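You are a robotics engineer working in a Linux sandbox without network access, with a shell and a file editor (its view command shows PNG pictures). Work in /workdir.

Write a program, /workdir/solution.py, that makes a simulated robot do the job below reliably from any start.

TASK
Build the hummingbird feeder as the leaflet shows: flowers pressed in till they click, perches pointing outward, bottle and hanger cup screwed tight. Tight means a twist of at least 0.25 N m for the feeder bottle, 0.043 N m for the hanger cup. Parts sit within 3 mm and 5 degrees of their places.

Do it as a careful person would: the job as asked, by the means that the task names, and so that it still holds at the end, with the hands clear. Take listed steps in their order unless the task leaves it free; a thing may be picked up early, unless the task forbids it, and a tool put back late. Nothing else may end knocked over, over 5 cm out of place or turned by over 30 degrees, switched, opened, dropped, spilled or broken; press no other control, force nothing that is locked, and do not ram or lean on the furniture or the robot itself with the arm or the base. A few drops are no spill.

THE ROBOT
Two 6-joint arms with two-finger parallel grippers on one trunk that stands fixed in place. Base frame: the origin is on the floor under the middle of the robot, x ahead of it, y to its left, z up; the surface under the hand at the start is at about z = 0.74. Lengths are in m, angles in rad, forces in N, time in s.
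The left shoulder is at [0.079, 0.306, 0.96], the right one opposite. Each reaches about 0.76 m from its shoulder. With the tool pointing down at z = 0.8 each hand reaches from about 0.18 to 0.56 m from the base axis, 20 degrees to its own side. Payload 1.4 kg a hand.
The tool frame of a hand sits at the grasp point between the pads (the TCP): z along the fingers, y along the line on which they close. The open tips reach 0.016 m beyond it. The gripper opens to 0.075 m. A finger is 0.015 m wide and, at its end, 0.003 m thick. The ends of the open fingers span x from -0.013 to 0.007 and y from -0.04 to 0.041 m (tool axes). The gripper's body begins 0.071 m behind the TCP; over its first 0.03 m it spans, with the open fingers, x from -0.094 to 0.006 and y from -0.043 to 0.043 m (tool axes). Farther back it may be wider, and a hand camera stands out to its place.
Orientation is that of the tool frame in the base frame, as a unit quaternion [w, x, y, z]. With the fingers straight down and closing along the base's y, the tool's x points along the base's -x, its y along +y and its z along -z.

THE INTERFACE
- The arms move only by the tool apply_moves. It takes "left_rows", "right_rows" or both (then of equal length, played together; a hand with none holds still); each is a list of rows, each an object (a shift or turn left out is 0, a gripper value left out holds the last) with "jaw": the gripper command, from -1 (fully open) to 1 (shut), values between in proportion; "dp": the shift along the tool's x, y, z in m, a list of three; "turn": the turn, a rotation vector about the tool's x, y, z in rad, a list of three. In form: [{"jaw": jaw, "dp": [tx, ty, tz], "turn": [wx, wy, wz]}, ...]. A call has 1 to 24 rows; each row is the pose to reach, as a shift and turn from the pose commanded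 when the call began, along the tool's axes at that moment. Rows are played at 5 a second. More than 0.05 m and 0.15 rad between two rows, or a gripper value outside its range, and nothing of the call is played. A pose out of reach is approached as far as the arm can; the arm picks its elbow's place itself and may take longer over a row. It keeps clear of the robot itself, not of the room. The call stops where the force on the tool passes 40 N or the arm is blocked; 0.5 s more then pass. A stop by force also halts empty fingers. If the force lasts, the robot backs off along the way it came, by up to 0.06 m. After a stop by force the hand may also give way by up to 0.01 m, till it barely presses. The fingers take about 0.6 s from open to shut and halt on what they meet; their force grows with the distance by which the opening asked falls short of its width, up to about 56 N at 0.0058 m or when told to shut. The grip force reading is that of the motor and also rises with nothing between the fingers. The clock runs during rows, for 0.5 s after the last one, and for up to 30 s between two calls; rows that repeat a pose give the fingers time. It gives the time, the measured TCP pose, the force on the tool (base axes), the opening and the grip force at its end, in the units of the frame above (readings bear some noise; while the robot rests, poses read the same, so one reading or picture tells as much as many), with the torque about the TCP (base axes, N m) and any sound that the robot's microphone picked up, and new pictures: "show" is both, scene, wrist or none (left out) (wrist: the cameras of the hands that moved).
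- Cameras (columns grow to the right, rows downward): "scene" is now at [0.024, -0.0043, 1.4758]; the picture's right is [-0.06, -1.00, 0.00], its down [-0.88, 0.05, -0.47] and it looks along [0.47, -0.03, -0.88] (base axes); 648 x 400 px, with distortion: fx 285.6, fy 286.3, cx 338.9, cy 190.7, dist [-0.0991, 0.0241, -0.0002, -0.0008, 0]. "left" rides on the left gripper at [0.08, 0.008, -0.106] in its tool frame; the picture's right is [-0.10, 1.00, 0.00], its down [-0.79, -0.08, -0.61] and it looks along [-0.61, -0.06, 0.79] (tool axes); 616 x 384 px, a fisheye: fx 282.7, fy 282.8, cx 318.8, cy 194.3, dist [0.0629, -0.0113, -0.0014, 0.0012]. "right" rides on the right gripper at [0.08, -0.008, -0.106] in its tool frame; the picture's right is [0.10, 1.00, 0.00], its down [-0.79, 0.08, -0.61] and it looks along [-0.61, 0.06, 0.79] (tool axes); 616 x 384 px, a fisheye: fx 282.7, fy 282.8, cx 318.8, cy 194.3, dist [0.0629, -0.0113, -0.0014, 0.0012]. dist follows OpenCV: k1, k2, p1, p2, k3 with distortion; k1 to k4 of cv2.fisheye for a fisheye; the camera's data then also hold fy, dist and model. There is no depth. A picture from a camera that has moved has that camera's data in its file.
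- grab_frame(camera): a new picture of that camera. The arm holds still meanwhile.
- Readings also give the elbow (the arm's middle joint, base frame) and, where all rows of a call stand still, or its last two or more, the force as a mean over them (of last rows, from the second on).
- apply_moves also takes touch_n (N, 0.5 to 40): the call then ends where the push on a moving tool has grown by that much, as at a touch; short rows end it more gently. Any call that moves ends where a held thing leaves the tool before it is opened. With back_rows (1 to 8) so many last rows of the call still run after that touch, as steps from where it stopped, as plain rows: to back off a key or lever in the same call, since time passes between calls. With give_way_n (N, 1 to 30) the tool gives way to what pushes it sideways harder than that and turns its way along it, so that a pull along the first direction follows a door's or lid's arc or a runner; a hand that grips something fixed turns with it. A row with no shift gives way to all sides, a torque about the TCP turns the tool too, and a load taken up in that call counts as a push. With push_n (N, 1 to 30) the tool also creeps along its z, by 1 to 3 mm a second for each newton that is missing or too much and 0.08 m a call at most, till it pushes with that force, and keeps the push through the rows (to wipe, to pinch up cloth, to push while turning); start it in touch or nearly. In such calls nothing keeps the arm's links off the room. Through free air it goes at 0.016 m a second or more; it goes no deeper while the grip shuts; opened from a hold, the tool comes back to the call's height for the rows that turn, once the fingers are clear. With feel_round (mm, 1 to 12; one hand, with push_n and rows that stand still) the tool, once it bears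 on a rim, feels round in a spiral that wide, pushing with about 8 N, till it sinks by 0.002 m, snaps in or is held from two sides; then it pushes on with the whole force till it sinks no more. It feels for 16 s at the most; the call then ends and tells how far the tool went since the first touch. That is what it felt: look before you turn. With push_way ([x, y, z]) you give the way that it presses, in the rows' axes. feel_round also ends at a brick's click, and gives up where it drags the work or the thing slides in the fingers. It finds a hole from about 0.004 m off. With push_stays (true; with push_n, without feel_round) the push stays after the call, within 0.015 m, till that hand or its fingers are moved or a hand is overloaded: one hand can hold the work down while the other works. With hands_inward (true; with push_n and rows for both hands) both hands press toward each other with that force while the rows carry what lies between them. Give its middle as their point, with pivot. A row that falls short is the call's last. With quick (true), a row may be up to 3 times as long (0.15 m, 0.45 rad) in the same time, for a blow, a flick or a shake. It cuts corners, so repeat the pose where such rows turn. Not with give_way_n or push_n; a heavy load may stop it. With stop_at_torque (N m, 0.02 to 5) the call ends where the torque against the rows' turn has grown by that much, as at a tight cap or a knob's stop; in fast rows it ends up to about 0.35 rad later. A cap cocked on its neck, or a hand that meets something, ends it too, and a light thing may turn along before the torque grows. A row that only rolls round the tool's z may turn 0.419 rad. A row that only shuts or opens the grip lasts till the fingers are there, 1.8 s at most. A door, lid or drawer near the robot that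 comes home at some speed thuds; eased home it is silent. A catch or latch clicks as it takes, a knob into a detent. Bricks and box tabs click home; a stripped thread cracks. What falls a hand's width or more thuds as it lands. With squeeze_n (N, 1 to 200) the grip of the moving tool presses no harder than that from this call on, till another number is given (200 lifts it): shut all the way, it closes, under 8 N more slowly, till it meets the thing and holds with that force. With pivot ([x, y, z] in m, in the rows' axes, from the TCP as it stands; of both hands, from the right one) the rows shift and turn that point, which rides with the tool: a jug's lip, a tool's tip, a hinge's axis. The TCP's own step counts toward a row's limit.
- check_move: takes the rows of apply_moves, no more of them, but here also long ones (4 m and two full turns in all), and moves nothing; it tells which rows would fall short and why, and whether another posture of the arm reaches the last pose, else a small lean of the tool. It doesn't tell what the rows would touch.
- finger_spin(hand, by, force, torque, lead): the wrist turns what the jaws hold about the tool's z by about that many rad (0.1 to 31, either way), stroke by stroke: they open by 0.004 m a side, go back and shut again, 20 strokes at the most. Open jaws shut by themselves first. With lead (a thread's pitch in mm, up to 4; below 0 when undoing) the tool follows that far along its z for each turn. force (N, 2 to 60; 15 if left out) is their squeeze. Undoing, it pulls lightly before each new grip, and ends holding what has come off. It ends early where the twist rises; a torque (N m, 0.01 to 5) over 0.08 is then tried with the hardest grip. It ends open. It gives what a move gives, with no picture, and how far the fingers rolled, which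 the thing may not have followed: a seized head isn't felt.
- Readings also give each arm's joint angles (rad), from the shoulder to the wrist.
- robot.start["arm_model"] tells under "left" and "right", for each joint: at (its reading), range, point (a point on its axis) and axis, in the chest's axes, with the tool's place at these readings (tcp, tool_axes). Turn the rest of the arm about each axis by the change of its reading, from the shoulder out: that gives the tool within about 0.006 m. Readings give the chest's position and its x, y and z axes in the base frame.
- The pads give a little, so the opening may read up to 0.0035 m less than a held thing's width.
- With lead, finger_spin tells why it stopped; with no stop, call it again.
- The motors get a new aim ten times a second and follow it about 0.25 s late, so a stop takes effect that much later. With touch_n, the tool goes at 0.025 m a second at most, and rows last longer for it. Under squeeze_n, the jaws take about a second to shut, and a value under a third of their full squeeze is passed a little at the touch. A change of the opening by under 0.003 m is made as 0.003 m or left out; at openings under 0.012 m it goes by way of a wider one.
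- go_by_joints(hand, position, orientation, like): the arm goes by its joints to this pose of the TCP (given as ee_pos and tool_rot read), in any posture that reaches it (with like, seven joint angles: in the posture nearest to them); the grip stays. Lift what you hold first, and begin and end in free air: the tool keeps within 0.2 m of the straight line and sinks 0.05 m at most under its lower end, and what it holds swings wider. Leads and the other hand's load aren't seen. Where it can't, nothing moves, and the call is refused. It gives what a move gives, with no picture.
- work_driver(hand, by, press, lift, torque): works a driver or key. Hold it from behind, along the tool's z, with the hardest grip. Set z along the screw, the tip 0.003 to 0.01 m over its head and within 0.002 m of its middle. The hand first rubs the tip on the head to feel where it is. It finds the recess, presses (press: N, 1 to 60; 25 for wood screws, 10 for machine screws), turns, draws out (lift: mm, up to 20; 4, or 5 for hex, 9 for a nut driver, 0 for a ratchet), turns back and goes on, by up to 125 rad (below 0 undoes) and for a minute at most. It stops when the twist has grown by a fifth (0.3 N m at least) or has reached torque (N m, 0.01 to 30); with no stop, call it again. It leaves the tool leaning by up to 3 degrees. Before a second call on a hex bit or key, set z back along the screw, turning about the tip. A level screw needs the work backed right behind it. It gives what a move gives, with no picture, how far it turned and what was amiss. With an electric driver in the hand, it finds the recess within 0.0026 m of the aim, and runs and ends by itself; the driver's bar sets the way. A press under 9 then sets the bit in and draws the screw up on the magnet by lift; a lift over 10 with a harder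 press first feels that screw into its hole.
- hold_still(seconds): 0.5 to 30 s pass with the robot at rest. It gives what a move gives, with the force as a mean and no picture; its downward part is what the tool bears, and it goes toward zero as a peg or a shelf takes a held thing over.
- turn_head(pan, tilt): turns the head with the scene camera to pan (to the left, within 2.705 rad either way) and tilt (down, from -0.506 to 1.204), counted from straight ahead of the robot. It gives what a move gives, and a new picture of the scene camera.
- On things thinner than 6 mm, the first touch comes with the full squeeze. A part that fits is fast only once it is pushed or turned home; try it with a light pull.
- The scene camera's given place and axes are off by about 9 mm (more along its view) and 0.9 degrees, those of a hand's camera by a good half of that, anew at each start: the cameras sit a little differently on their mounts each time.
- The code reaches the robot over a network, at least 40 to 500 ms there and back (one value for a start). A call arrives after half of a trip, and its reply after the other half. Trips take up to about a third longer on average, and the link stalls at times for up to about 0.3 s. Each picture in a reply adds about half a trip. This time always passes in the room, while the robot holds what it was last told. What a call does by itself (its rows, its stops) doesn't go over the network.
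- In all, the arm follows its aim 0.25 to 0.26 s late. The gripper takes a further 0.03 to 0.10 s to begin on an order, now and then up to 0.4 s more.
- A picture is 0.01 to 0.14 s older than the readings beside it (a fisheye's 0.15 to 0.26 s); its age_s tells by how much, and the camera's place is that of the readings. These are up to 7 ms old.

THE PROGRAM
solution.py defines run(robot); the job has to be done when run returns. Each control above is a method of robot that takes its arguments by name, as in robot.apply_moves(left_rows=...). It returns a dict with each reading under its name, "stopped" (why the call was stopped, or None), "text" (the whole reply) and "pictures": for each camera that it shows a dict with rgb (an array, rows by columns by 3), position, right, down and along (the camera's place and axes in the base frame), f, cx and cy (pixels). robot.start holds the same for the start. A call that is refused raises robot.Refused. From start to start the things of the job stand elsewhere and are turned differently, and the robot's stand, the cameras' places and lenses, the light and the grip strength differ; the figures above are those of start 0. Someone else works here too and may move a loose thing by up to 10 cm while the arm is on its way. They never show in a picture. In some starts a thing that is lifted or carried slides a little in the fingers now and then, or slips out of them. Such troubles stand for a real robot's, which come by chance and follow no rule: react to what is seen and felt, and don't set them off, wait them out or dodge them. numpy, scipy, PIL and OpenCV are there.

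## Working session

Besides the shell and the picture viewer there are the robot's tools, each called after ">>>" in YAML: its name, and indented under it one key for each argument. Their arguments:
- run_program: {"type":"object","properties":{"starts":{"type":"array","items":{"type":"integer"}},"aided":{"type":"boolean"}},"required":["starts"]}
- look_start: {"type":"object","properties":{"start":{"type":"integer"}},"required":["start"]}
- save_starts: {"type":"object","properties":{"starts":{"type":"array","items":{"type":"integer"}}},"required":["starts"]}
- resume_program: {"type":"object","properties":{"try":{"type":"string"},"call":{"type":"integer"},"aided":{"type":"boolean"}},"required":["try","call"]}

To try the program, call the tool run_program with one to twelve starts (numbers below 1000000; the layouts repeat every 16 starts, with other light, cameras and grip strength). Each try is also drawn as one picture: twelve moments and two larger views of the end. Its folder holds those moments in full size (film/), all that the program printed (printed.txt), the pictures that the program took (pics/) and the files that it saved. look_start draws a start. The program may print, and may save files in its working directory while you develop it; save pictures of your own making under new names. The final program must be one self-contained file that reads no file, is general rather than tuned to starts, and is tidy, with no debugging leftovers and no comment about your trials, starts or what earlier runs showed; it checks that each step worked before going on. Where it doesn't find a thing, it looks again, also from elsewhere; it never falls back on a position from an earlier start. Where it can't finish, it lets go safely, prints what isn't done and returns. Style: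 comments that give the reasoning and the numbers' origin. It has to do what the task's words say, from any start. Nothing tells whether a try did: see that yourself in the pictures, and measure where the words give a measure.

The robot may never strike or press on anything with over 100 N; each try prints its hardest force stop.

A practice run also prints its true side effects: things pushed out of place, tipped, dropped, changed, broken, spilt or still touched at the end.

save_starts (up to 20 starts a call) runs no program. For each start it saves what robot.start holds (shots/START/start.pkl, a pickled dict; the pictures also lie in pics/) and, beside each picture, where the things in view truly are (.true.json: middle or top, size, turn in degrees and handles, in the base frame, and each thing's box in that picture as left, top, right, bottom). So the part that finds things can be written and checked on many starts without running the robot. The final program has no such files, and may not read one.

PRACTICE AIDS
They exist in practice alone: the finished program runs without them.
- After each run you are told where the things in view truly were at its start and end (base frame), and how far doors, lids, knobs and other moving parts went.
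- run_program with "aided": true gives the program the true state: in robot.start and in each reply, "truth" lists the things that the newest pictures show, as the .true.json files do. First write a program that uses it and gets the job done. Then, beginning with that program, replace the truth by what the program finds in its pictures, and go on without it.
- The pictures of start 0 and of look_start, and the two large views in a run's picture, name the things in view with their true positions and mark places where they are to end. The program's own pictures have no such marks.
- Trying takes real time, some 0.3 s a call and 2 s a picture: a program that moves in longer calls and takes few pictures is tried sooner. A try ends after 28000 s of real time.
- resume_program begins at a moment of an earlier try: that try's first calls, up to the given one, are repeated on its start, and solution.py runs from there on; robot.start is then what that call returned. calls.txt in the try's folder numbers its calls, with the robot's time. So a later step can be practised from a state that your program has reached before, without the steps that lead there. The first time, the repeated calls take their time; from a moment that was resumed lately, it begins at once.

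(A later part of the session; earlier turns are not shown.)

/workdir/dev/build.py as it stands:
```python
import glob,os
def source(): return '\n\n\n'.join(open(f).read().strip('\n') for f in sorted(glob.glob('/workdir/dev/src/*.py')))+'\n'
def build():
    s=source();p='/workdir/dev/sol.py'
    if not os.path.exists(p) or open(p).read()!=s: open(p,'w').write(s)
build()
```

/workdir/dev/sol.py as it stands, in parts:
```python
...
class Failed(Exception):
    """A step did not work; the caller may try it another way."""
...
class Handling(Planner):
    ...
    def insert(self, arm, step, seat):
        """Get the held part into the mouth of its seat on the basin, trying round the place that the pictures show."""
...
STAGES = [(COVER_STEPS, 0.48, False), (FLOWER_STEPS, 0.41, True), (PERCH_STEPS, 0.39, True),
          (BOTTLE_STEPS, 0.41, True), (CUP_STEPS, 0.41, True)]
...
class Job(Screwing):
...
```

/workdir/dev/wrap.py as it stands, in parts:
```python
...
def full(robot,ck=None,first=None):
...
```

>>> run_program:
  starts: [134,135,137,139,140,141,142,143,144,145,146,147]

```text
start 134: the program ran to its end; ended at 1690 s after 1009 calls; force stops 0; side effects: none; picture: runs/057_start134/film.png
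truly, at the start (base frame, m): feeder basin middle [0.417, -0.07, 0.76], turned -90.0 degrees; feeder cover middle [0.316, 0.143, 0.749], turned 62.0 degrees; feeder perch middle [0.454, -0.2, 0.751], turned -142.0 degrees; feeder perch middle [0.456, -0.342, 0.765], turned 160.0 degrees; feeder perch middle [0.478, -0.528, 0.747], turned -85.0 degrees; feeder flower middle [0.44, 0.029, 0.752], turned 78.0 degrees; feeder flower middle [0.489, 0.104, 0.752], turned 53.0 degrees; feeder flower middle [0.246, 0.035, 0.752], turned -37.0 degrees; feeder bottle middle [0.242, -0.003, 0.768], turned -73.0 degrees; hanger cup middle [0.32, -0.42, 0.763], turned -170.0 degrees; bottle rack middle [0.33, -0.26, 0.755], turned -90.0 degrees; perch board middle [0.455, -0.33, 0.755], turned -90.0 degrees; flower board middle [0.462, 0.191, 0.752], turned -94.0 degrees; water filter leaflet middle [0.631, -0.29, 0.873], turned 90.0 degrees; feeder leaflet middle [0.637, 0.153, 0.873], turned -92.0 degrees
truly, at the end (base frame, m): feeder basin middle [0.37, -0.066, 0.76], turned -119.0 degrees; feeder cover middle [0.377, -0.071, 0.775], turned 1.0 degrees; feeder perch middle [0.446, -0.027, 0.761], turned 32.0 degrees; feeder perch middle [0.306, -0.032, 0.761], turned 151.0 degrees; feeder perch middle [0.38, -0.151, 0.761], turned -89.0 degrees; feeder flower middle [0.412, -0.049, 0.772], turned -117.0 degrees; feeder flower middle [0.342, -0.051, 0.772], turned -179.0 degrees; feeder flower middle [0.378, -0.11, 0.772], turned 121.0 degrees; feeder bottle middle [0.377, -0.07, 0.837], turned 141.0 degrees; hanger cup middle [0.377, -0.07, 0.929], turned -59.0 degrees; bottle rack middle [0.33, -0.26, 0.755], turned -90.0 degrees; perch board middle [0.455, -0.33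, 0.755], turned -90.0 degrees; new diaphragm middle [0.36, -0.73, 0.749], turned -90.0 degrees; flower board middle [0.462, 0.188, 0.752], turned -94.0 degrees; water filter leaflet middle [0.631, -0.29, 0.873], turned 90.0 degrees
Trying again: the left fingers have not closed on the flower.
Trying again: the right hand does not get to the perch.
The feeder is built.

start 135: the program ran to its end; ended at 1572 s after 858 calls; force stops 0; side effects: none; picture: runs/057_start135/film.png
truly, at the start (base frame, m): feeder basin middle [0.475, 0.03, 0.76], turned -91.0 degrees; feeder cover middle [0.402, 0.311, 0.749], turned -42.0 degrees; feeder perch middle [0.551, -0.126, 0.755], turned 151.0 degrees; feeder perch middle [0.551, -0.259, 0.755], turned 124.0 degrees; feeder perch middle [0.554, -0.395, 0.747], turned -71.0 degrees; feeder flower middle [0.468, 0.187, 0.752], turned 139.0 degrees; feeder flower middle [0.514, 0.364, 0.752], turned 28.0 degrees; feeder flower middle [0.408, 0.132, 0.752], turned -102.0 degrees; feeder bottle middle [0.345, -0.261, 0.768], turned 66.0 degrees; hanger cup middle [0.429, -0.304, 0.763], turned 86.0 degrees; new diaphragm middle [0.46, -0.63, 0.749], turned -90.0 degrees; flower board middle [0.56, 0.29, 0.752], turned -90.0 degrees; bottle rack middle [0.43, -0.16, 0.755], turned -90.0 degrees
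truly, at the end (base frame, m): feeder basin middle [0.384, 0.052, 0.76], turned -178.0 degrees; feeder cover middle [0.384, 0.044, 0.775], turned -178.0 degrees; feeder perch middle [0.382, 0.124, 0.761], turned 92.0 degrees; feeder perch middle [0.316, 0.0, 0.761], turned -148.0 degrees; feeder perch middle [0.456, 0.005, 0.761], turned -28.0 degrees; feeder flower middle [0.383, 0.083, 0.772], turned 60.0 degrees; feeder flower middle [0.351, 0.022, 0.772], turned -57.0 degrees; feeder flower middle [0.42, 0.024, 0.772], turned 152.0 degrees; feeder bottle middle [0.385, 0.043, 0.837], turned -126.0 degrees; hanger cup middle [0.385, 0.043, 0.929], turned -29.0 degrees; new diaphragm middle [0.46, -0.63, 0.749], turned -90.0 degrees; flower board middle [0.56, 0.29, 0.752], turned -90.0 degrees; bottle rack middle [0.43, -0.16, 0.755], turned -90.0 degrees
The feeder is built.

start 137: the program ran to its end; ended at 1414 s after 825 calls; force stops 0; side effects: none; picture: runs/057_start137/film.png
truly, at the start (base frame, m): feeder basin middle [0.386, -0.122, 0.76], turned -94.0 degrees; feeder cover middle [0.27, 0.07, 0.749], turned 42.0 degrees; feeder perch middle [0.406, -0.259, 0.755], turned -153.0 degrees; feeder perch middle [0.335, -0.535, 0.747], turned 109.0 degrees; feeder perch middle [0.345, -0.477, 0.747], turned 19.0 degrees; feeder flower middle [0.408, 0.286, 0.752], turned -65.0 degrees; feeder flower middle [0.45, 0.173, 0.752], turned 149.0 degrees; feeder flower middle [0.252, -0.15, 0.752], turned -127.0 degrees; feeder bottle middle [0.214, -0.242, 0.773], turned -100.0 degrees; hanger cup middle [0.235, -0.461, 0.763], turned -76.0 degrees; bottle rack middle [0.28, -0.31, 0.755], turned -90.0 degrees; flower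 board middle [0.41, 0.14, 0.752], turned -90.0 degrees; perch board middle [0.405, -0.362, 0.755], turned -88.0 degrees; feeder leaflet middle [0.589, 0.1, 0.873], turned -89.0 degrees; water filter leaflet middle [0.581, -0.34, 0.873], turned 90.0 degrees
truly, at the end (base frame, m): feeder basin middle [0.352, -0.079, 0.76], turned -120.0 degrees; feeder cover middle [0.359, -0.082, 0.775], turned 0.0 degrees; feeder perch middle [0.289, -0.043, 0.761], turned 150.0 degrees; feeder perch middle [0.36, -0.164, 0.761], turned -90.0 degrees; feeder perch middle [0.429, -0.041, 0.761], turned 30.0 degrees; feeder flower middle [0.394, -0.063, 0.772], turned 59.0 degrees; feeder flower middle [0.325, -0.063, 0.772], turned 90.0 degrees; feeder flower middle [0.359, -0.123, 0.772], turned 91.0 degrees; feeder bottle middle [0.359, -0.083, 0.837], turned -74.0 degrees; hanger cup middle [0.359, -0.083, 0.929], turned 116.0 degrees; bottle rack middle [0.28, -0.31, 0.755], turned -90.0 degrees; perch board middle [0.405, -0.362, 0.755], turned -88.0 degrees; water filter leaflet middle [0.581, -0.34, 0.873], turned 90.0 degrees; new diaphragm middle [0.31, -0.78, 0.749], turned -90.0 degrees; flower board middle [0.41, 0.14, 0.752], turned -90.0 degrees
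The feeder is built.

start 139: the program ran to its end; ended at 1685 s after 968 calls; force stops 0; side effects: none; picture: runs/057_start139/film.png
truly, at the start (base frame, m): feeder basin middle [0.425, 0.039, 0.76], turned -79.0 degrees; feeder cover middle [0.338, 0.229, 0.749], turned 70.0 degrees; feeder perch middle [0.464, -0.422, 0.747], turned -174.0 degrees; feeder perch middle [0.42, -0.168, 0.765], turned 72.0 degrees; feeder perch middle [0.231, -0.102, 0.747], turned 139.0 degrees; feeder flower middle [0.365, 0.338, 0.752], turned 27.0 degrees; feeder flower middle [0.307, 0.109, 0.752], turned 20.0 degrees; feeder flower middle [0.276, 0.053, 0.752], turned 66.0 degrees; feeder bottle middle [0.252, -0.2, 0.768], turned -107.0 degrees; hanger cup middle [0.296, -0.292, 0.763], turned -121.0 degrees; bottle rack middle [0.33, -0.16, 0.755], turned -90.0 degrees; perch board middle [0.454, -0.233, 0.755], turned -89.0 degrees; flower board middle [0.46, 0.29, 0.752], turned -90.0 degrees; water filter leaflet middle [0.631, -0.19, 0.873], turned 90.0 degrees; feeder leaflet middle [0.638, 0.257, 0.873], turned -90.0 degrees
truly, at the end (base frame, m): feeder basin middle [0.375, 0.057, 0.76], turned -92.0 degrees; feeder cover middle [0.384, 0.057, 0.775], turned 28.0 degrees; feeder perch middle [0.302, 0.059, 0.761], turned 178.0 degrees; feeder perch middle [0.423, -0.014, 0.761], turned -61.0 degrees; feeder perch middle [0.426, 0.126, 0.761], turned 58.0 degrees; feeder flower middle [0.344, 0.058, 0.772], turned 149.0 degrees; feeder flower middle [0.405, 0.091, 0.772], turned 28.0 degrees; feeder flower middle [0.403, 0.022, 0.772], turned 88.0 degrees; feeder bottle middle [0.384, 0.057, 0.837], turned 45.0 degrees;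 hanger cup middle [0.384, 0.057, 0.929], turned -2.0 degrees; new diaphragm middle [0.36, -0.63, 0.749], turned -90.0 degrees; flower board middle [0.46, 0.29, 0.752], turned -90.0 degrees; perch board middle [0.454, -0.233, 0.755], turned -89.0 degrees; bottle rack middle [0.33, -0.16, 0.755], turned -90.0 degrees; valve leaflet middle [0.629, -0.63, 0.873], turned -90.0 degrees; valve bonnet middle [0.41, -0.85, 0.832], turned -90.0 degrees
The feeder is built.

start 140: the program ran to its end; ended at 1494 s after 842 calls; force stops 0; side effects: none; picture: runs/057_start140/film.png
truly, at the start (base frame, m): feeder basin middle [0.584, -0.025, 0.76], turned -93.0 degrees; feeder cover middle [0.49, 0.142, 0.749], turned -96.0 degrees; feeder perch middle [0.431, -0.034, 0.747], turned -175.0 degrees; feeder perch middle [0.644, -0.4, 0.757], turned 80.0 degrees; feeder perch middle [0.461, -0.42, 0.747], turned -9.0 degrees; feeder flower middle [0.387, 0.056, 0.752], turned -141.0 degrees; feeder flower middle [0.49, 0.253, 0.752], turned -15.0 degrees; feeder flower middle [0.541, 0.249, 0.752], turned -65.0 degrees; feeder bottle middle [0.383, -0.2, 0.768], turned -79.0 degrees; hanger cup middle [0.513, -0.279, 0.771], turned 106.0 degrees; bottle rack middle [0.475, -0.243, 0.755], turned -76.0 degrees; perch board middle [0.6, -0.305, 0.755], turned -90.0 degrees; flower board middle [0.61, 0.24, 0.752], turned -90.0 degrees
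truly, at the end (base frame, m): feeder basin middle [0.44, 0.171, 0.76], turned -175.0 degrees; feeder cover middle [0.441, 0.163, 0.775], turned -175.0 degrees; feeder perch middle [0.375, 0.116, 0.761], turned -145.0 degrees; feeder perch middle [0.434, 0.244, 0.761], turned 95.0 degrees; feeder perch middle [0.515, 0.129, 0.761], turned -25.0 degrees; feeder flower middle [0.477, 0.146, 0.772], turned 125.0 degrees; feeder flower middle [0.438, 0.202, 0.772], turned -115.0 degrees; feeder flower middle [0.408, 0.14, 0.772], turned 66.0 degrees; feeder bottle middle [0.441, 0.163, 0.837], turned 86.0 degrees; hanger cup middle [0.441, 0.163, 0.929], turned 3.0 degrees; bottle rack middle [0.475, -0.243, 0.755], turned -76.0 degrees; new diaphragm middle [0.51, -0.68, 0.749], turned -90.0 degrees
Trying again: no hand can mount the perch as it is held.
The feeder is built.

start 141: the program ran to its end; ended at 1860 s after 1154 calls; force stops 0; side effects: none; picture: runs/057_start141/film.png
truly, at the start (base frame, m): feeder basin middle [0.502, -0.01, 0.76], turned 66.0 degrees; feeder cover middle [0.423, 0.231, 0.749], turned 110.0 degrees; feeder perch middle [0.571, -0.207, 0.759], turned -179.0 degrees; feeder perch middle [0.507, -0.164, 0.751], turned -27.0 degrees; feeder perch middle [0.527, -0.427, 0.747], turned 0.0 degrees; feeder flower middle [0.6, 0.213, 0.752], turned 142.0 degrees; feeder flower middle [0.521, 0.371, 0.752], turned 150.0 degrees; feeder flower middle [0.529, 0.13, 0.752], turned -28.0 degrees; feeder bottle middle [0.353, -0.377, 0.768], turned -139.0 degrees; hanger cup middle [0.361, -0.263, 0.771], turned 173.0 degrees; bottle rack middle [0.397, -0.231, 0.755], turned -98.0 degrees; perch board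 middle [0.542, -0.275, 0.755], turned -87.0 degrees; flower board middle [0.56, 0.256, 0.752], turned -92.0 degrees
truly, at the end (base frame, m): feeder basin middle [0.383, -0.047, 0.76], turned 10.0 degrees; feeder cover middle [0.381, -0.038, 0.775], turned 11.0 degrees; feeder perch middle [0.305, -0.011, 0.761], turned 160.0 degrees; feeder perch middle [0.443, 0.014, 0.761], turned 40.0 degrees; feeder perch middle [0.396, -0.118, 0.761], turned -80.0 degrees; feeder flower middle [0.388, -0.078, 0.772], turned -109.0 degrees; feeder flower middle [0.412, -0.013, 0.772], turned 69.0 degrees; feeder flower middle [0.344, -0.025, 0.772], turned -108.0 degrees; feeder bottle middle [0.381, -0.038, 0.837], turned -39.0 degrees; hanger cup middle [0.381, -0.038, 0.929], turned 101.0 degrees; bottle rack middle [0.397, -0.231, 0.755], turned -98.0 degrees; new diaphragm middle [0.46, -0.68, 0.749], turned -90.0 degrees; perch board middle [0.542, -0.275, 0.755], turned -87.0 degrees; flower board middle [0.56, 0.256, 0.752], turned -92.0 degrees
Trying again: there is no way to take and mount a flower.
The feeder is built.

start 142: the program ran to its end; ended at 508 s after 259 calls; force stops 0; side effects: none; picture: runs/057_start142/film.png
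truly, at the start (base frame, m): feeder basin middle [0.408, -0.007, 0.76], turned -88.0 degrees; feeder cover middle [0.308, 0.24, 0.749], turned 69.0 degrees; feeder perch middle [0.238, -0.103, 0.747], turned 125.0 degrees; feeder perch middle [0.449, -0.125, 0.747], turned -2.0 degrees; feeder perch middle [0.458, -0.423, 0.747], turned -155.0 degrees; feeder flower middle [0.409, 0.377, 0.752], turned 148.0 degrees; feeder flower middle [0.241, -0.003, 0.752], turned -133.0 degrees; feeder flower middle [0.439, 0.102, 0.752], turned -146.0 degrees; feeder bottle middle [0.266, -0.303, 0.772], turned -95.0 degrees; hanger cup middle [0.341, -0.439, 0.763], turned -10.0 degrees; bottle rack middle [0.346, -0.202, 0.755], turned -90.0 degrees; perch board middle [0.455, -0.28, 0.755], turned -90.0 degrees; flower board middle [0.46, 0.24, 0.752], turned -90.0 degrees; water filter leaflet middle [0.631, -0.24, 0.873], turned 90.0 degrees; feeder leaflet middle [0.608, 0.202, 0.873], turned -89.0 degrees
truly, at the end (base frame, m): feeder basin middle [0.408, -0.007, 0.76], turned -88.0 degrees; feeder cover middle [0.308, 0.24, 0.749], turned 69.0 degrees; feeder perch middle [0.238, -0.103, 0.747], turned 125.0 degrees; feeder perch middle [0.449, -0.125, 0.747], turned -2.0 degrees; feeder perch middle [0.458, -0.423, 0.747], turned -155.0 degrees; feeder flower middle [0.409, 0.377, 0.752], turned 148.0 degrees; feeder flower middle [0.241, -0.003, 0.752], turned -133.0 degrees; feeder flower middle [0.377, 0.129, 0.752], turned -64.0 degrees; feeder bottle middle [0.266, -0.303, 0.772], turned -95.0 degrees; hanger cup middle [0.341, -0.439, 0.763], turned -10.0 degrees; new diaphragm middle [0.36, -0.68, 0.749], turned -90.0 degrees; perch board middle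 [0.455, -0.28, 0.755], turned -90.0 degrees; bottle rack middle [0.346, -0.202, 0.755], turned -90.0 degrees; flower board middle [0.46, 0.24, 0.752], turned -90.0 degrees
Trying again: there is no way to take and mount a cover.
Trying again: there is no way to take and mount a cover.
Trying again: the left arm stopped: stopped in row 9 (left hand): the held thing left the tool; the commanded pose is now the measured one.
Trying again: there is no way to take and mount a cover.
Trying again: there is no way to take and mount a cover.
Trying again: the left arm stopped: stopped in row 19 (left hand): the held thing left the tool; the commanded pose is now the measured one.
Trying again: there is no way to take and mount a cover.
Trying again: there is no way to take and mount a cover.
Trying again: there is no way to take and mount a cover.
Trying again: there is no way to take and mount a cover.
Trying again: there is no way to take and mount a cover.
Trying again: there is no way to take and mount a cover.
Giving up: there is no way to take and mount a cover.
Not done: cover, flower 1, flower 2, flower 3, perch 1, perch 2, perch 3, bottle, hanger cup.

start 143: the program ran to its end; ended at 1531 s after 909 calls; force stops 0; side effects: none; picture: runs/057_start143/film.png
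truly, at the start (base frame, m): feeder basin middle [0.502, -0.044, 0.76], turned 178.0 degrees; feeder cover middle [0.424, 0.169, 0.749], turned 5.0 degrees; feeder perch middle [0.558, -0.255, 0.765], turned 180.0 degrees; feeder perch middle [0.542, -0.517, 0.747], turned 173.0 degrees; feeder perch middle [0.578, -0.182, 0.747], turned -97.0 degrees; feeder flower middle [0.52, 0.343, 0.752], turned -121.0 degrees; feeder flower middle [0.589, 0.089, 0.76], turned -105.0 degrees; feeder flower middle [0.458, 0.284, 0.752], turned 152.0 degrees; feeder bottle middle [0.457, -0.128, 0.767], turned 76.0 degrees; hanger cup middle [0.387, -0.441, 0.763], turned -137.0 degrees; bottle rack middle [0.43, -0.26, 0.755], turned -90.0 degrees; perch board middle [0.555, -0.33, 0.755], turned -90.0 degrees; flower board middle [0.563, 0.193, 0.752], turned -91.0 degrees; feeder leaflet middle [0.729, 0.15, 0.873], turned -90.0 degrees; water filter leaflet middle [0.731, -0.29, 0.873], turned 90.0 degrees
truly, at the end (base frame, m): feeder basin middle [0.391, 0.039, 0.76], turned 133.0 degrees; feeder cover middle [0.384, 0.032, 0.775], turned 12.0 degrees; feeder perch middle [0.307, 0.057, 0.761], turned 163.0 degrees; feeder perch middle [0.444, 0.088, 0.761], turned 43.0 degrees; feeder perch middle [0.403, -0.046, 0.761], turned -77.0 degrees; feeder flower middle [0.393, -0.006, 0.772], turned -168.0 degrees; feeder flower middle [0.346, 0.045, 0.772], turned 178.0 degrees; feeder flower middle [0.414, 0.06, 0.772], turned 13.0 degrees; feeder bottle middle [0.385, 0.033, 0.837], turned -44.0 degrees; hanger cup middle [0.385, 0.033, 0.929], turned -50.0 degrees; bottle rack middle [0.43, -0.26, 0.755], turned -90.0 degrees; perch board middle [0.554, -0.33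, 0.755], turned -90.0 degrees
Trying again: the basin is not where it was.
Trying again: the flower has not clicked.
The feeder is built.

start 144: the program ran to its end; ended at 1498 s after 783 calls; force stops 0; side effects: none; picture: runs/057_start144/film.png
truly, at the start (base frame, m): feeder basin middle [0.497, -0.066, 0.76], turned 170.0 degrees; feeder cover middle [0.427, 0.24, 0.749], turned -121.0 degrees; feeder perch middle [0.526, -0.517, 0.747], turned 135.0 degrees; feeder perch middle [0.503, -0.237, 0.754], turned 57.0 degrees; feeder perch middle [0.437, -0.424, 0.747], turned -76.0 degrees; feeder flower middle [0.537, 0.044, 0.752], turned 21.0 degrees; feeder flower middle [0.582, 0.303, 0.76], turned 163.0 degrees; feeder flower middle [0.595, 0.153, 0.752], turned -148.0 degrees; feeder bottle middle [0.36, -0.111, 0.767], turned 82.0 degrees; hanger cup middle [0.363, -0.239, 0.763], turned 65.0 degrees; bottle rack middle [0.43, -0.26, 0.755], turned -90.0 degrees; flower board middle [0.559, 0.215, 0.752], turned -91.0 degrees; perch board middle [0.555, -0.33, 0.755], turned -90.0 degrees
truly, at the end (base frame, m): feeder basin middle [0.408, 0.054, 0.76], turned 98.0 degrees; feeder cover middle [0.4, 0.053, 0.775], turned -22.0 degrees; feeder perch middle [0.349, 0.117, 0.761], turned 128.0 degrees; feeder perch middle [0.48, 0.065, 0.761], turned 8.0 degrees; feeder perch middle [0.37, -0.022, 0.761], turned -112.0 degrees; feeder flower middle [0.385, 0.016, 0.772], turned -81.0 degrees; feeder flower middle [0.375, 0.085, 0.772], turned -142.0 degrees; feeder flower middle [0.439, 0.059, 0.772], turned 39.0 degrees; feeder bottle middle [0.399, 0.053, 0.837], turned -48.0 degrees; hanger cup middle [0.399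, 0.053, 0.929], turned -24.0 degrees; bottle rack middle [0.43, -0.26, 0.755], turned -90.0 degrees; new diaphragm middle [0.46, -0.73, 0.749], turned -90.0 degrees; perch board middle [0.555, -0.33, 0.755], turned -90.0 degrees; flower board middle [0.559, 0.215, 0.752], turned -91.0 degrees
The feeder is built.

start 145: the program ran to its end; ended at 409 s after 217 calls; force stops 0; side effects: none; picture: runs/057_start145/film.png
truly, at the start (base frame, m): feeder basin middle [0.469, -0.022, 0.76], turned 91.0 degrees; feeder cover middle [0.338, 0.165, 0.749], turned 26.0 degrees; feeder perch middle [0.54, -0.304, 0.754], turned -51.0 degrees; feeder perch middle [0.364, -0.39, 0.747], turned 105.0 degrees; feeder perch middle [0.495, -0.446, 0.754], turned -161.0 degrees; feeder flower middle [0.485, 0.329, 0.752], turned 28.0 degrees; feeder flower middle [0.302, 0.035, 0.752], turned -11.0 degrees; feeder flower middle [0.458, 0.178, 0.752], turned 105.0 degrees; feeder bottle middle [0.495, -0.15, 0.768], turned -173.0 degrees; hanger cup middle [0.391, -0.426, 0.767], turned 53.0 degrees; bottle rack middle [0.358, -0.231, 0.755], turned -103.0 degrees; perch board middle [0.505, -0.33, 0.755], turned -90.0 degrees; flower board middle [0.512, 0.223, 0.752], turned -101.0 degrees; water filter leaflet middle [0.681, -0.29, 0.873], turned 90.0 degrees; feeder leaflet middle [0.688, 0.159, 0.873], turned -90.0 degrees
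truly, at the end (base frame, m): feeder basin middle [0.446, 0.042, 0.76], turned 89.0 degrees; feeder cover middle [0.405, 0.096, 0.773], turned -26.0 degrees; feeder perch middle [0.54, -0.304, 0.754], turned -51.0 degrees; feeder perch middle [0.364, -0.39, 0.747], turned 105.0 degrees; feeder perch middle [0.495, -0.446, 0.754], turned -161.0 degrees; feeder flower middle [0.485, 0.329, 0.752], turned 28.0 degrees; feeder flower middle [0.302, 0.035, 0.752], turned -11.0 degrees; feeder flower middle [0.458, 0.178, 0.752], turned 105.0 degrees; feeder bottle middle [0.495, -0.15, 0.768], turned -173.0 degrees; hanger cup middle [0.391, -0.426, 0.767], turned 53.0 degrees; bottle rack middle [0.358, -0.231, 0.755], turned -103.0 degrees; new diaphragm middle [0.41, -0.73, 0.749], turned -90.0 degrees; perch board middle [0.505, -0.33, 0.755], turned -90.0 degrees; flower board middle [0.512, 0.223, 0.752], turned -101.0 degrees
Trying again: the left arm stopped: stopped in row 15 (left hand): the held thing left the tool; the commanded pose is now the measured one.
Trying again: there is no way to take and mount a cover.
Trying again: there is no way to take and mount a cover.
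Trying again: there is no way to take and mount a cover.
Trying again: there is no way to take and mount a cover.
Trying again: there is no way to take and mount a cover.
Trying again: there is no way to take and mount a cover.
Trying again: there is no way to take and mount a cover.
Trying again: there is no way to take and mount a cover.
Trying again: there is no way to take and mount a cover.
Trying again: there is no way to take and mount a cover.
Trying again: there is no way to take and mount a cover.
Giving up: there is no way to take and mount a cover.
Not done: cover, flower 1, flower 2, flower 3, perch 1, perch 2, perch 3, bottle, hanger cup.

start 146: the program ran to its end; ended at 403 s after 185 calls; force stops 0; side effects: none; picture: runs/057_start146/film.png
truly, at the start (base frame, m): feeder basin middle [0.584, -0.005, 0.76], turned 0.0 degrees; feeder cover middle [0.437, 0.076, 0.749], turned -97.0 degrees; feeder perch middle [0.62, -0.194, 0.751], turned 97.0 degrees; feeder perch middle [0.632, -0.33, 0.763], turned 62.0 degrees; feeder perch middle [0.413, -0.431, 0.747], turned -140.0 degrees; feeder flower middle [0.482, 0.232, 0.752], turned 18.0 degrees; feeder flower middle [0.559, 0.227, 0.752], turned 167.0 degrees; feeder flower middle [0.42, -0.042, 0.752], turned 5.0 degrees; feeder bottle middle [0.428, -0.244, 0.775], turned 72.0 degrees; hanger cup middle [0.448, -0.095, 0.763], turned 179.0 degrees; bottle rack middle [0.451, -0.247, 0.755], turned -104.0 degrees; perch board middle [0.618, -0.313, 0.755], turned -89.0 degrees; flower board middle [0.602, 0.247, 0.752], turned -101.0 degrees; water filter leaflet middle [0.781, -0.24, 0.873], turned 90.0 degrees
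truly, at the end (base frame, m): feeder basin middle [0.584, -0.005, 0.76], turned 0.0 degrees; feeder cover middle [0.437, 0.076, 0.749], turned -97.0 degrees; feeder perch middle [0.62, -0.194, 0.751], turned 97.0 degrees; feeder perch middle [0.632, -0.33, 0.763], turned 62.0 degrees; feeder perch middle [0.413, -0.431, 0.747], turned -140.0 degrees; feeder flower middle [0.482, 0.232, 0.752], turned 18.0 degrees; feeder flower middle [0.559, 0.227, 0.752], turned 167.0 degrees; feeder flower middle [0.42, -0.042, 0.752], turned 5.0 degrees; feeder bottle middle [0.428, -0.244, 0.775], turned 72.0 degrees; hanger cup middle [0.448, -0.095, 0.763], turned 179.0 degrees; bottle rack middle [0.451, -0.247, 0.755], turned -104.0 degrees; new diaphragm middle [0.51, -0.68, 0.749], turned -90.0 degrees
Trying again: there is no way to take and mount a cover.
Trying again: there is no way to take and mount a cover.
Trying again: there is no way to take and mount a cover.
Trying again: there is no way to take and mount a cover.
Trying again: there is no way to take and mount a cover.
Trying again: there is no way to take and mount a cover.
Trying again: there is no way to take and mount a cover.
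Trying again: there is no way to take and mount a cover.
Trying again: there is no way to take and mount a cover.
Trying again: there is no way to take and mount a cover.
Trying again: there is no way to take and mount a cover.
Trying again: there is no way to take and mount a cover.
Giving up: there is no way to take and mount a cover.
Not done: cover, flower 1, flower 2, flower 3, perch 1, perch 2, perch 3, bottle, hanger cup.

start 147: the program ran to its end; ended at 1504 s after 870 calls; force stops 0; side effects: none; picture: runs/057_start147/film.png
truly, at the start (base frame, m): feeder basin middle [0.517, -0.108, 0.76], turned -86.0 degrees; feeder cover middle [0.444, 0.091, 0.749], turned -85.0 degrees; feeder perch middle [0.539, -0.451, 0.755], turned 111.0 degrees; feeder perch middle [0.48, -0.55, 0.747], turned -124.0 degrees; feeder perch middle [0.337, -0.277, 0.747], turned -175.0 degrees; feeder flower middle [0.444, 0.19, 0.752], turned -4.0 degrees; feeder flower middle [0.512, 0.286, 0.752], turned -29.0 degrees; feeder flower middle [0.529, 0.196, 0.752], turned -23.0 degrees; feeder bottle middle [0.38, -0.181, 0.768], turned 84.0 degrees; hanger cup middle [0.389, -0.404, 0.767], turned 156.0 degrees; bottle rack middle [0.444, -0.304, 0.755], turned -86.0 degrees; flower board middle [0.568, 0.176, 0.752], turned -86.0 degrees; perch board middle [0.568, -0.368, 0.755], turned -88.0 degrees
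truly, at the end (base frame, m): feeder basin middle [0.38, -0.043, 0.76], turned -108.0 degrees; feeder cover middle [0.389, -0.045, 0.775], turned -108.0 degrees; feeder perch middle [0.405, -0.125, 0.761], turned -78.0 degrees; feeder perch middle [0.448, 0.009, 0.761], turned 42.0 degrees; feeder perch middle [0.311, -0.021, 0.761], turned 162.0 degrees; feeder flower middle [0.418, -0.019, 0.772], turned -108.0 degrees; feeder flower middle [0.35, -0.033, 0.772], turned 133.0 degrees; feeder flower middle [0.396, -0.085, 0.772], turned 12.0 degrees; feeder bottle middle [0.388, -0.046, 0.837], turned -40.0 degrees; hanger cup middle [0.388, -0.046, 0.929], turned 162.0 degrees; bottle rack middle [0.444, -0.304, 0.755], turned -86.0 degrees; perch board middle [0.568, -0.368, 0.755], turned -88.0 degrees; new diaphragm middle [0.46, -0.78, 0.749], turned -90.0 degrees
The feeder is built.
```

```bash
cd /workdir/runs; ls 057_start146 057_start146/pics | head -40; cut -c1-120 057_start146/calls.txt | awk '{print $1,$2,$3,$4,$5,$6,$7,$8}' | tail -75
```

```text
057_start146:
calls.txt
film
film.png
pics
printed.txt
solution.py

057_start146/pics:
000_left.json
000_left.png
000_right.json
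000_right.png
000_scene.json
000_scene.png
001_scene.json
001_scene.png
007_scene.json
007_scene.png
012_left.json
012_left.png
018_left.json
018_left.png
021_left.json
021_left.png
028_left.json
028_left.png
031_left.json
031_left.png
040_right.json
040_right.png
045_right.json
045_right.png
050_right.json
050_right.png
054_right.json
054_right.png
059_right.json
059_right.png
067_scene.json
111 218.5 s grab_frame    
112 221.1 s check_move    
113 225.1 s apply_moves    
114 225.4 s grab_frame    
115 225.9 s check_move    
116 229.9 s apply_moves    
117 233.7 s apply_moves    
118 234.0 s grab_frame    
119 236.9 s check_move    
120 241.3 s apply_moves    
121 241.7 s grab_frame    
122 242.2 s check_move    
123 246.3 s apply_moves    
124 250.1 s apply_moves    
125 250.5 s grab_frame    
126 254.1 s check_move    
127 258.5 s apply_moves    
128 258.8 s grab_frame    
129 259.3 s check_move    
130 262.7 s apply_moves    
131 266.1 s apply_moves    
132 266.4 s grab_frame    
133 277.5 s check_move    
134 279.4 s apply_moves    
135 279.8 s grab_frame    
136 280.3 s check_move    
137 285.1 s apply_moves    
138 285.4 s grab_frame    
139 294.9 s check_move    
140 297.7 s apply_moves    
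141 298.0 s grab_frame    
142 298.5 s check_move    
143 302.9 s apply_moves    
144 303.2 s grab_frame    
145 313.1 s go_by_joints    
146 314.1 s go_by_joints    
147 314.4 s check_move    
148 317.4 s apply_moves    
149 320.2 s apply_moves    
150 320.5 s check_move    
151 323.6 s apply_moves    
152 326.4 s apply_moves    
153 326.7 s grab_frame    
154 332.9 s go_by_joints    
155 333.9 s go_by_joints    
156 334.2 s grab_frame    
157 339.7 s go_by_joints    
158 340.6 s go_by_joints    
159 340.9 s grab_frame    
160 346.8 s go_by_joints    
161 347.7 s go_by_joints    
162 348.0 s grab_frame    
163 353.5 s go_by_joints    
164 354.5 s go_by_joints    
165 354.8 s grab_frame    
166 360.5 s go_by_joints    
167 361.4 s go_by_joints    
168 361.7 s grab_frame    
169 367.2 s go_by_joints    
170 368.2 s go_by_joints    
171 368.5 s grab_frame    
172 374.0 s go_by_joints    
173 375.0 s go_by_joints    
174 375.3 s grab_frame    
175 381.0 s go_by_joints    
176 382.0 s go_by_joints    
177 382.4 s grab_frame    
178 387.9 s go_by_joints    
179 388.9 s go_by_joints    
180 389.2 s grab_frame    
181 394.9 s go_by_joints    
182 396.0 s go_by_joints    
183 396.2 s grab_frame    
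184 401.7 s go_by_joints    
185 402.7 s go_by_joints    
```

View /workdir/runs/057_start146/film.png

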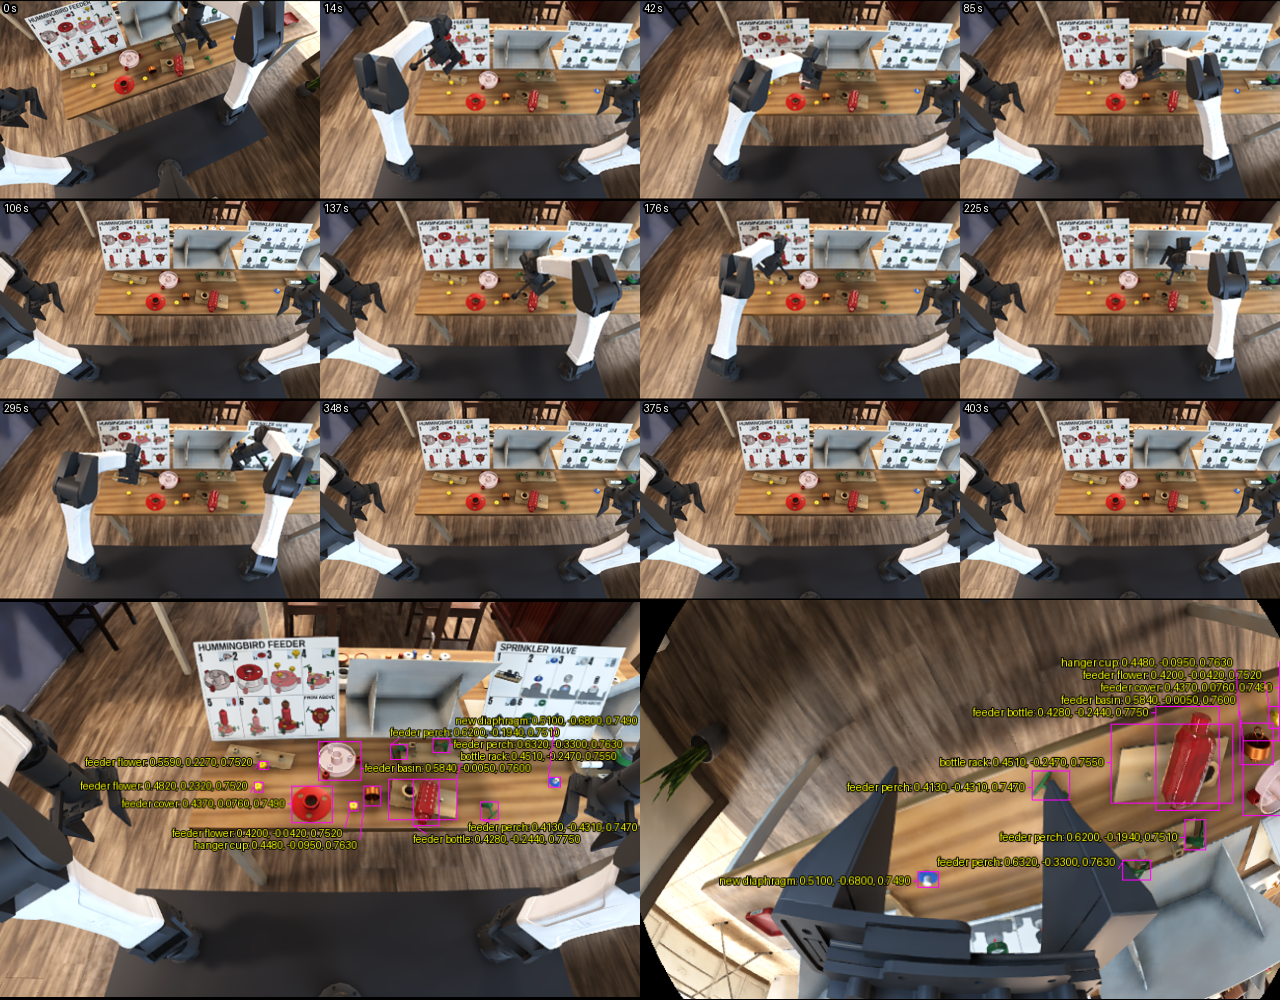

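```bash
cd /workdir; cp solution.py tmp/solution_057.py; cat > solution.py <<'E'
import sys; sys.path.insert(0,'/workdir/dev')
from wrap import *
import sol
def run(robot):
    sol.STAGES[1:]=[]
    Job.check_perches=lambda s:(_ for _ in ()).throw(Failed('stop after cover'))
    full(robot)
E
```

```text
(no output)
```

>>> run_program:
  starts: [142,145,146]

```text
start 142: the program ran to its end; ended at 509 s after 259 calls; force stops 0; side effects: none; picture: runs/058_start142/film.png
truly, at the start (base frame, m): feeder basin middle [0.408, -0.007, 0.76], turned -88.0 degrees; feeder cover middle [0.308, 0.24, 0.749], turned 69.0 degrees; feeder perch middle [0.238, -0.103, 0.747], turned 125.0 degrees; feeder perch middle [0.449, -0.125, 0.747], turned -2.0 degrees; feeder perch middle [0.458, -0.423, 0.747], turned -155.0 degrees; feeder flower middle [0.409, 0.377, 0.752], turned 148.0 degrees; feeder flower middle [0.241, -0.003, 0.752], turned -133.0 degrees; feeder flower middle [0.439, 0.102, 0.752], turned -146.0 degrees; feeder bottle middle [0.266, -0.303, 0.772], turned -95.0 degrees; hanger cup middle [0.341, -0.439, 0.763], turned -10.0 degrees; bottle rack middle [0.346, -0.202, 0.755], turned -90.0 degrees; perch board middle [0.455, -0.28, 0.755], turned -90.0 degrees; flower board middle [0.46, 0.24, 0.752], turned -90.0 degrees; water filter leaflet middle [0.631, -0.24, 0.873], turned 90.0 degrees; feeder leaflet middle [0.608, 0.202, 0.873], turned -89.0 degrees
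truly, at the end (base frame, m): feeder basin middle [0.408, -0.007, 0.76], turned -88.0 degrees; feeder cover middle [0.308, 0.24, 0.749], turned 69.0 degrees; feeder perch middle [0.238, -0.103, 0.747], turned 125.0 degrees; feeder perch middle [0.256, 0.146, 0.747], turned 88.0 degrees; feeder perch middle [0.458, -0.423, 0.747], turned -155.0 degrees; feeder flower middle [0.409, 0.377, 0.752], turned 148.0 degrees; feeder flower middle [0.241, -0.003, 0.752], turned -133.0 degrees; feeder flower middle [0.373, 0.17, 0.749], turned 6.0 degrees; feeder bottle middle [0.266, -0.303, 0.772], turned -95.0 degrees; hanger cup middle [0.341, -0.439, 0.763], turned -10.0 degrees; new diaphragm middle [0.36, -0.68, 0.749], turned -90.0 degrees; perch board middle [0.455, -0.28, 0.755], turned -90.0 degrees; bottle rack middle [0.346, -0.202, 0.755], turned -90.0 degrees; flower board middle [0.46, 0.24, 0.752], turned -90.0 degrees
Trying again: there is no way to take and mount a cover.
Trying again: there is no way to take and mount a cover.
Trying again: there is no way to take and mount a cover.
Trying again: there is no way to take and mount a cover.
Trying again: there is no way to take and mount a cover.
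Trying again: there is no way to take and mount a cover.
Trying again: there is no way to take and mount a cover.
Trying again: there is no way to take and mount a cover.
Trying again: there is no way to take and mount a cover.
Trying again: there is no way to take and mount a cover.
Trying again: there is no way to take and mount a cover.
Trying again: there is no way to take and mount a cover.
Giving up there is no way to take and mount a cover
undone ['cover', 'flower 1', 'flower 2', 'flower 3', 'perch 1', 'perch 2', 'perch 3', 'bottle', 'hanger cup'] real 457 cpu 99

start 145: the program ran to its end; ended at 335 s after 186 calls; force stops 0; side effects: none; picture: runs/058_start145/film.png
truly, at the start (base frame, m): feeder basin middle [0.469, -0.022, 0.76], turned 91.0 degrees; feeder cover middle [0.338, 0.165, 0.749], turned 26.0 degrees; feeder perch middle [0.54, -0.304, 0.754], turned -51.0 degrees; feeder perch middle [0.364, -0.39, 0.747], turned 105.0 degrees; feeder perch middle [0.495, -0.446, 0.754], turned -161.0 degrees; feeder flower middle [0.485, 0.329, 0.752], turned 28.0 degrees; feeder flower middle [0.302, 0.035, 0.752], turned -11.0 degrees; feeder flower middle [0.458, 0.178, 0.752], turned 105.0 degrees; feeder bottle middle [0.495, -0.15, 0.768], turned -173.0 degrees; hanger cup middle [0.391, -0.426, 0.767], turned 53.0 degrees; bottle rack middle [0.358, -0.231, 0.755], turned -103.0 degrees; perch board middle [0.505, -0.33, 0.755], turned -90.0 degrees; flower board middle [0.512, 0.223, 0.752], turned -101.0 degrees; water filter leaflet middle [0.681, -0.29, 0.873], turned 90.0 degrees; feeder leaflet middle [0.688, 0.159, 0.873], turned -90.0 degrees
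truly, at the end (base frame, m): feeder basin middle [0.468, -0.022, 0.76], turned 91.0 degrees; feeder cover middle [0.459, -0.022, 0.775], turned -150.0 degrees; feeder perch middle [0.54, -0.304, 0.754], turned -51.0 degrees; feeder perch middle [0.364, -0.39, 0.747], turned 105.0 degrees; feeder perch middle [0.495, -0.446, 0.754], turned -161.0 degrees; feeder flower middle [0.485, 0.329, 0.752], turned 28.0 degrees; feeder flower middle [0.302, 0.035, 0.752], turned -11.0 degrees; feeder flower middle [0.458, 0.178, 0.752], turned 105.0 degrees; feeder bottle middle [0.495, -0.15, 0.768], turned -173.0 degrees; hanger cup middle [0.391, -0.426, 0.767], turned 53.0 degrees; bottle rack middle [0.358, -0.231, 0.755], turned -103.0 degrees; new diaphragm middle [0.41, -0.73, 0.749], turned -90.0 degrees; perch board middle [0.505, -0.33, 0.755], turned -90.0 degrees; flower board middle [0.512, 0.223, 0.752], turned -101.0 degrees
Giving up stop after cover
undone ['flower 1', 'flower 2', 'flower 3', 'perch 1', 'perch 2', 'perch 3', 'bottle', 'hanger cup'] real 310 cpu 58

start 146: the program ran to its end; ended at 403 s after 185 calls; force stops 0; side effects: none; picture: runs/058_start146/film.png
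truly, at the start (base frame, m): feeder basin middle [0.584, -0.005, 0.76], turned 0.0 degrees; feeder cover middle [0.437, 0.076, 0.749], turned -97.0 degrees; feeder perch middle [0.62, -0.194, 0.751], turned 97.0 degrees; feeder perch middle [0.632, -0.33, 0.763], turned 62.0 degrees; feeder perch middle [0.413, -0.431, 0.747], turned -140.0 degrees; feeder flower middle [0.482, 0.232, 0.752], turned 18.0 degrees; feeder flower middle [0.559, 0.227, 0.752], turned 167.0 degrees; feeder flower middle [0.42, -0.042, 0.752], turned 5.0 degrees; feeder bottle middle [0.428, -0.244, 0.775], turned 72.0 degrees; hanger cup middle [0.448, -0.095, 0.763], turned 179.0 degrees; bottle rack middle [0.451, -0.247, 0.755], turned -104.0 degrees; perch board middle [0.618, -0.313, 0.755], turned -89.0 degrees; flower board middle [0.602, 0.247, 0.752], turned -101.0 degrees; water filter leaflet middle [0.781, -0.24, 0.873], turned 90.0 degrees
truly, at the end (base frame, m): feeder basin middle [0.584, -0.005, 0.76], turned 0.0 degrees; feeder cover middle [0.437, 0.076, 0.749], turned -97.0 degrees; feeder perch middle [0.62, -0.194, 0.751], turned 97.0 degrees; feeder perch middle [0.632, -0.33, 0.763], turned 62.0 degrees; feeder perch middle [0.413, -0.431, 0.747], turned -140.0 degrees; feeder flower middle [0.482, 0.232, 0.752], turned 18.0 degrees; feeder flower middle [0.559, 0.227, 0.752], turned 167.0 degrees; feeder flower middle [0.42, -0.042, 0.752], turned 5.0 degrees; feeder bottle middle [0.428, -0.244, 0.775], turned 72.0 degrees; hanger cup middle [0.448, -0.095, 0.763], turned 179.0 degrees; bottle rack middle [0.451, -0.247, 0.755], turned -104.0 degrees; new diaphragm middle [0.51, -0.68, 0.749], turned -90.0 degrees
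Trying again: there is no way to take and mount a cover.
Trying again: there is no way to take and mount a cover.
Trying again: there is no way to take and mount a cover.
Trying again: there is no way to take and mount a cover.
Trying again: there is no way to take and mount a cover.
Trying again: there is no way to take and mount a cover.
Trying again: there is no way to take and mount a cover.
Trying again: there is no way to take and mount a cover.
Trying again: there is no way to take and mount a cover.
Trying again: there is no way to take and mount a cover.
Trying again: there is no way to take and mount a cover.
Trying again: there is no way to take and mount a cover.
Giving up there is no way to take and mount a cover
undone ['cover', 'flower 1', 'flower 2', 'flower 3', 'perch 1', 'perch 2', 'perch 3', 'bottle', 'hanger cup'] real 379 cpu 107
```

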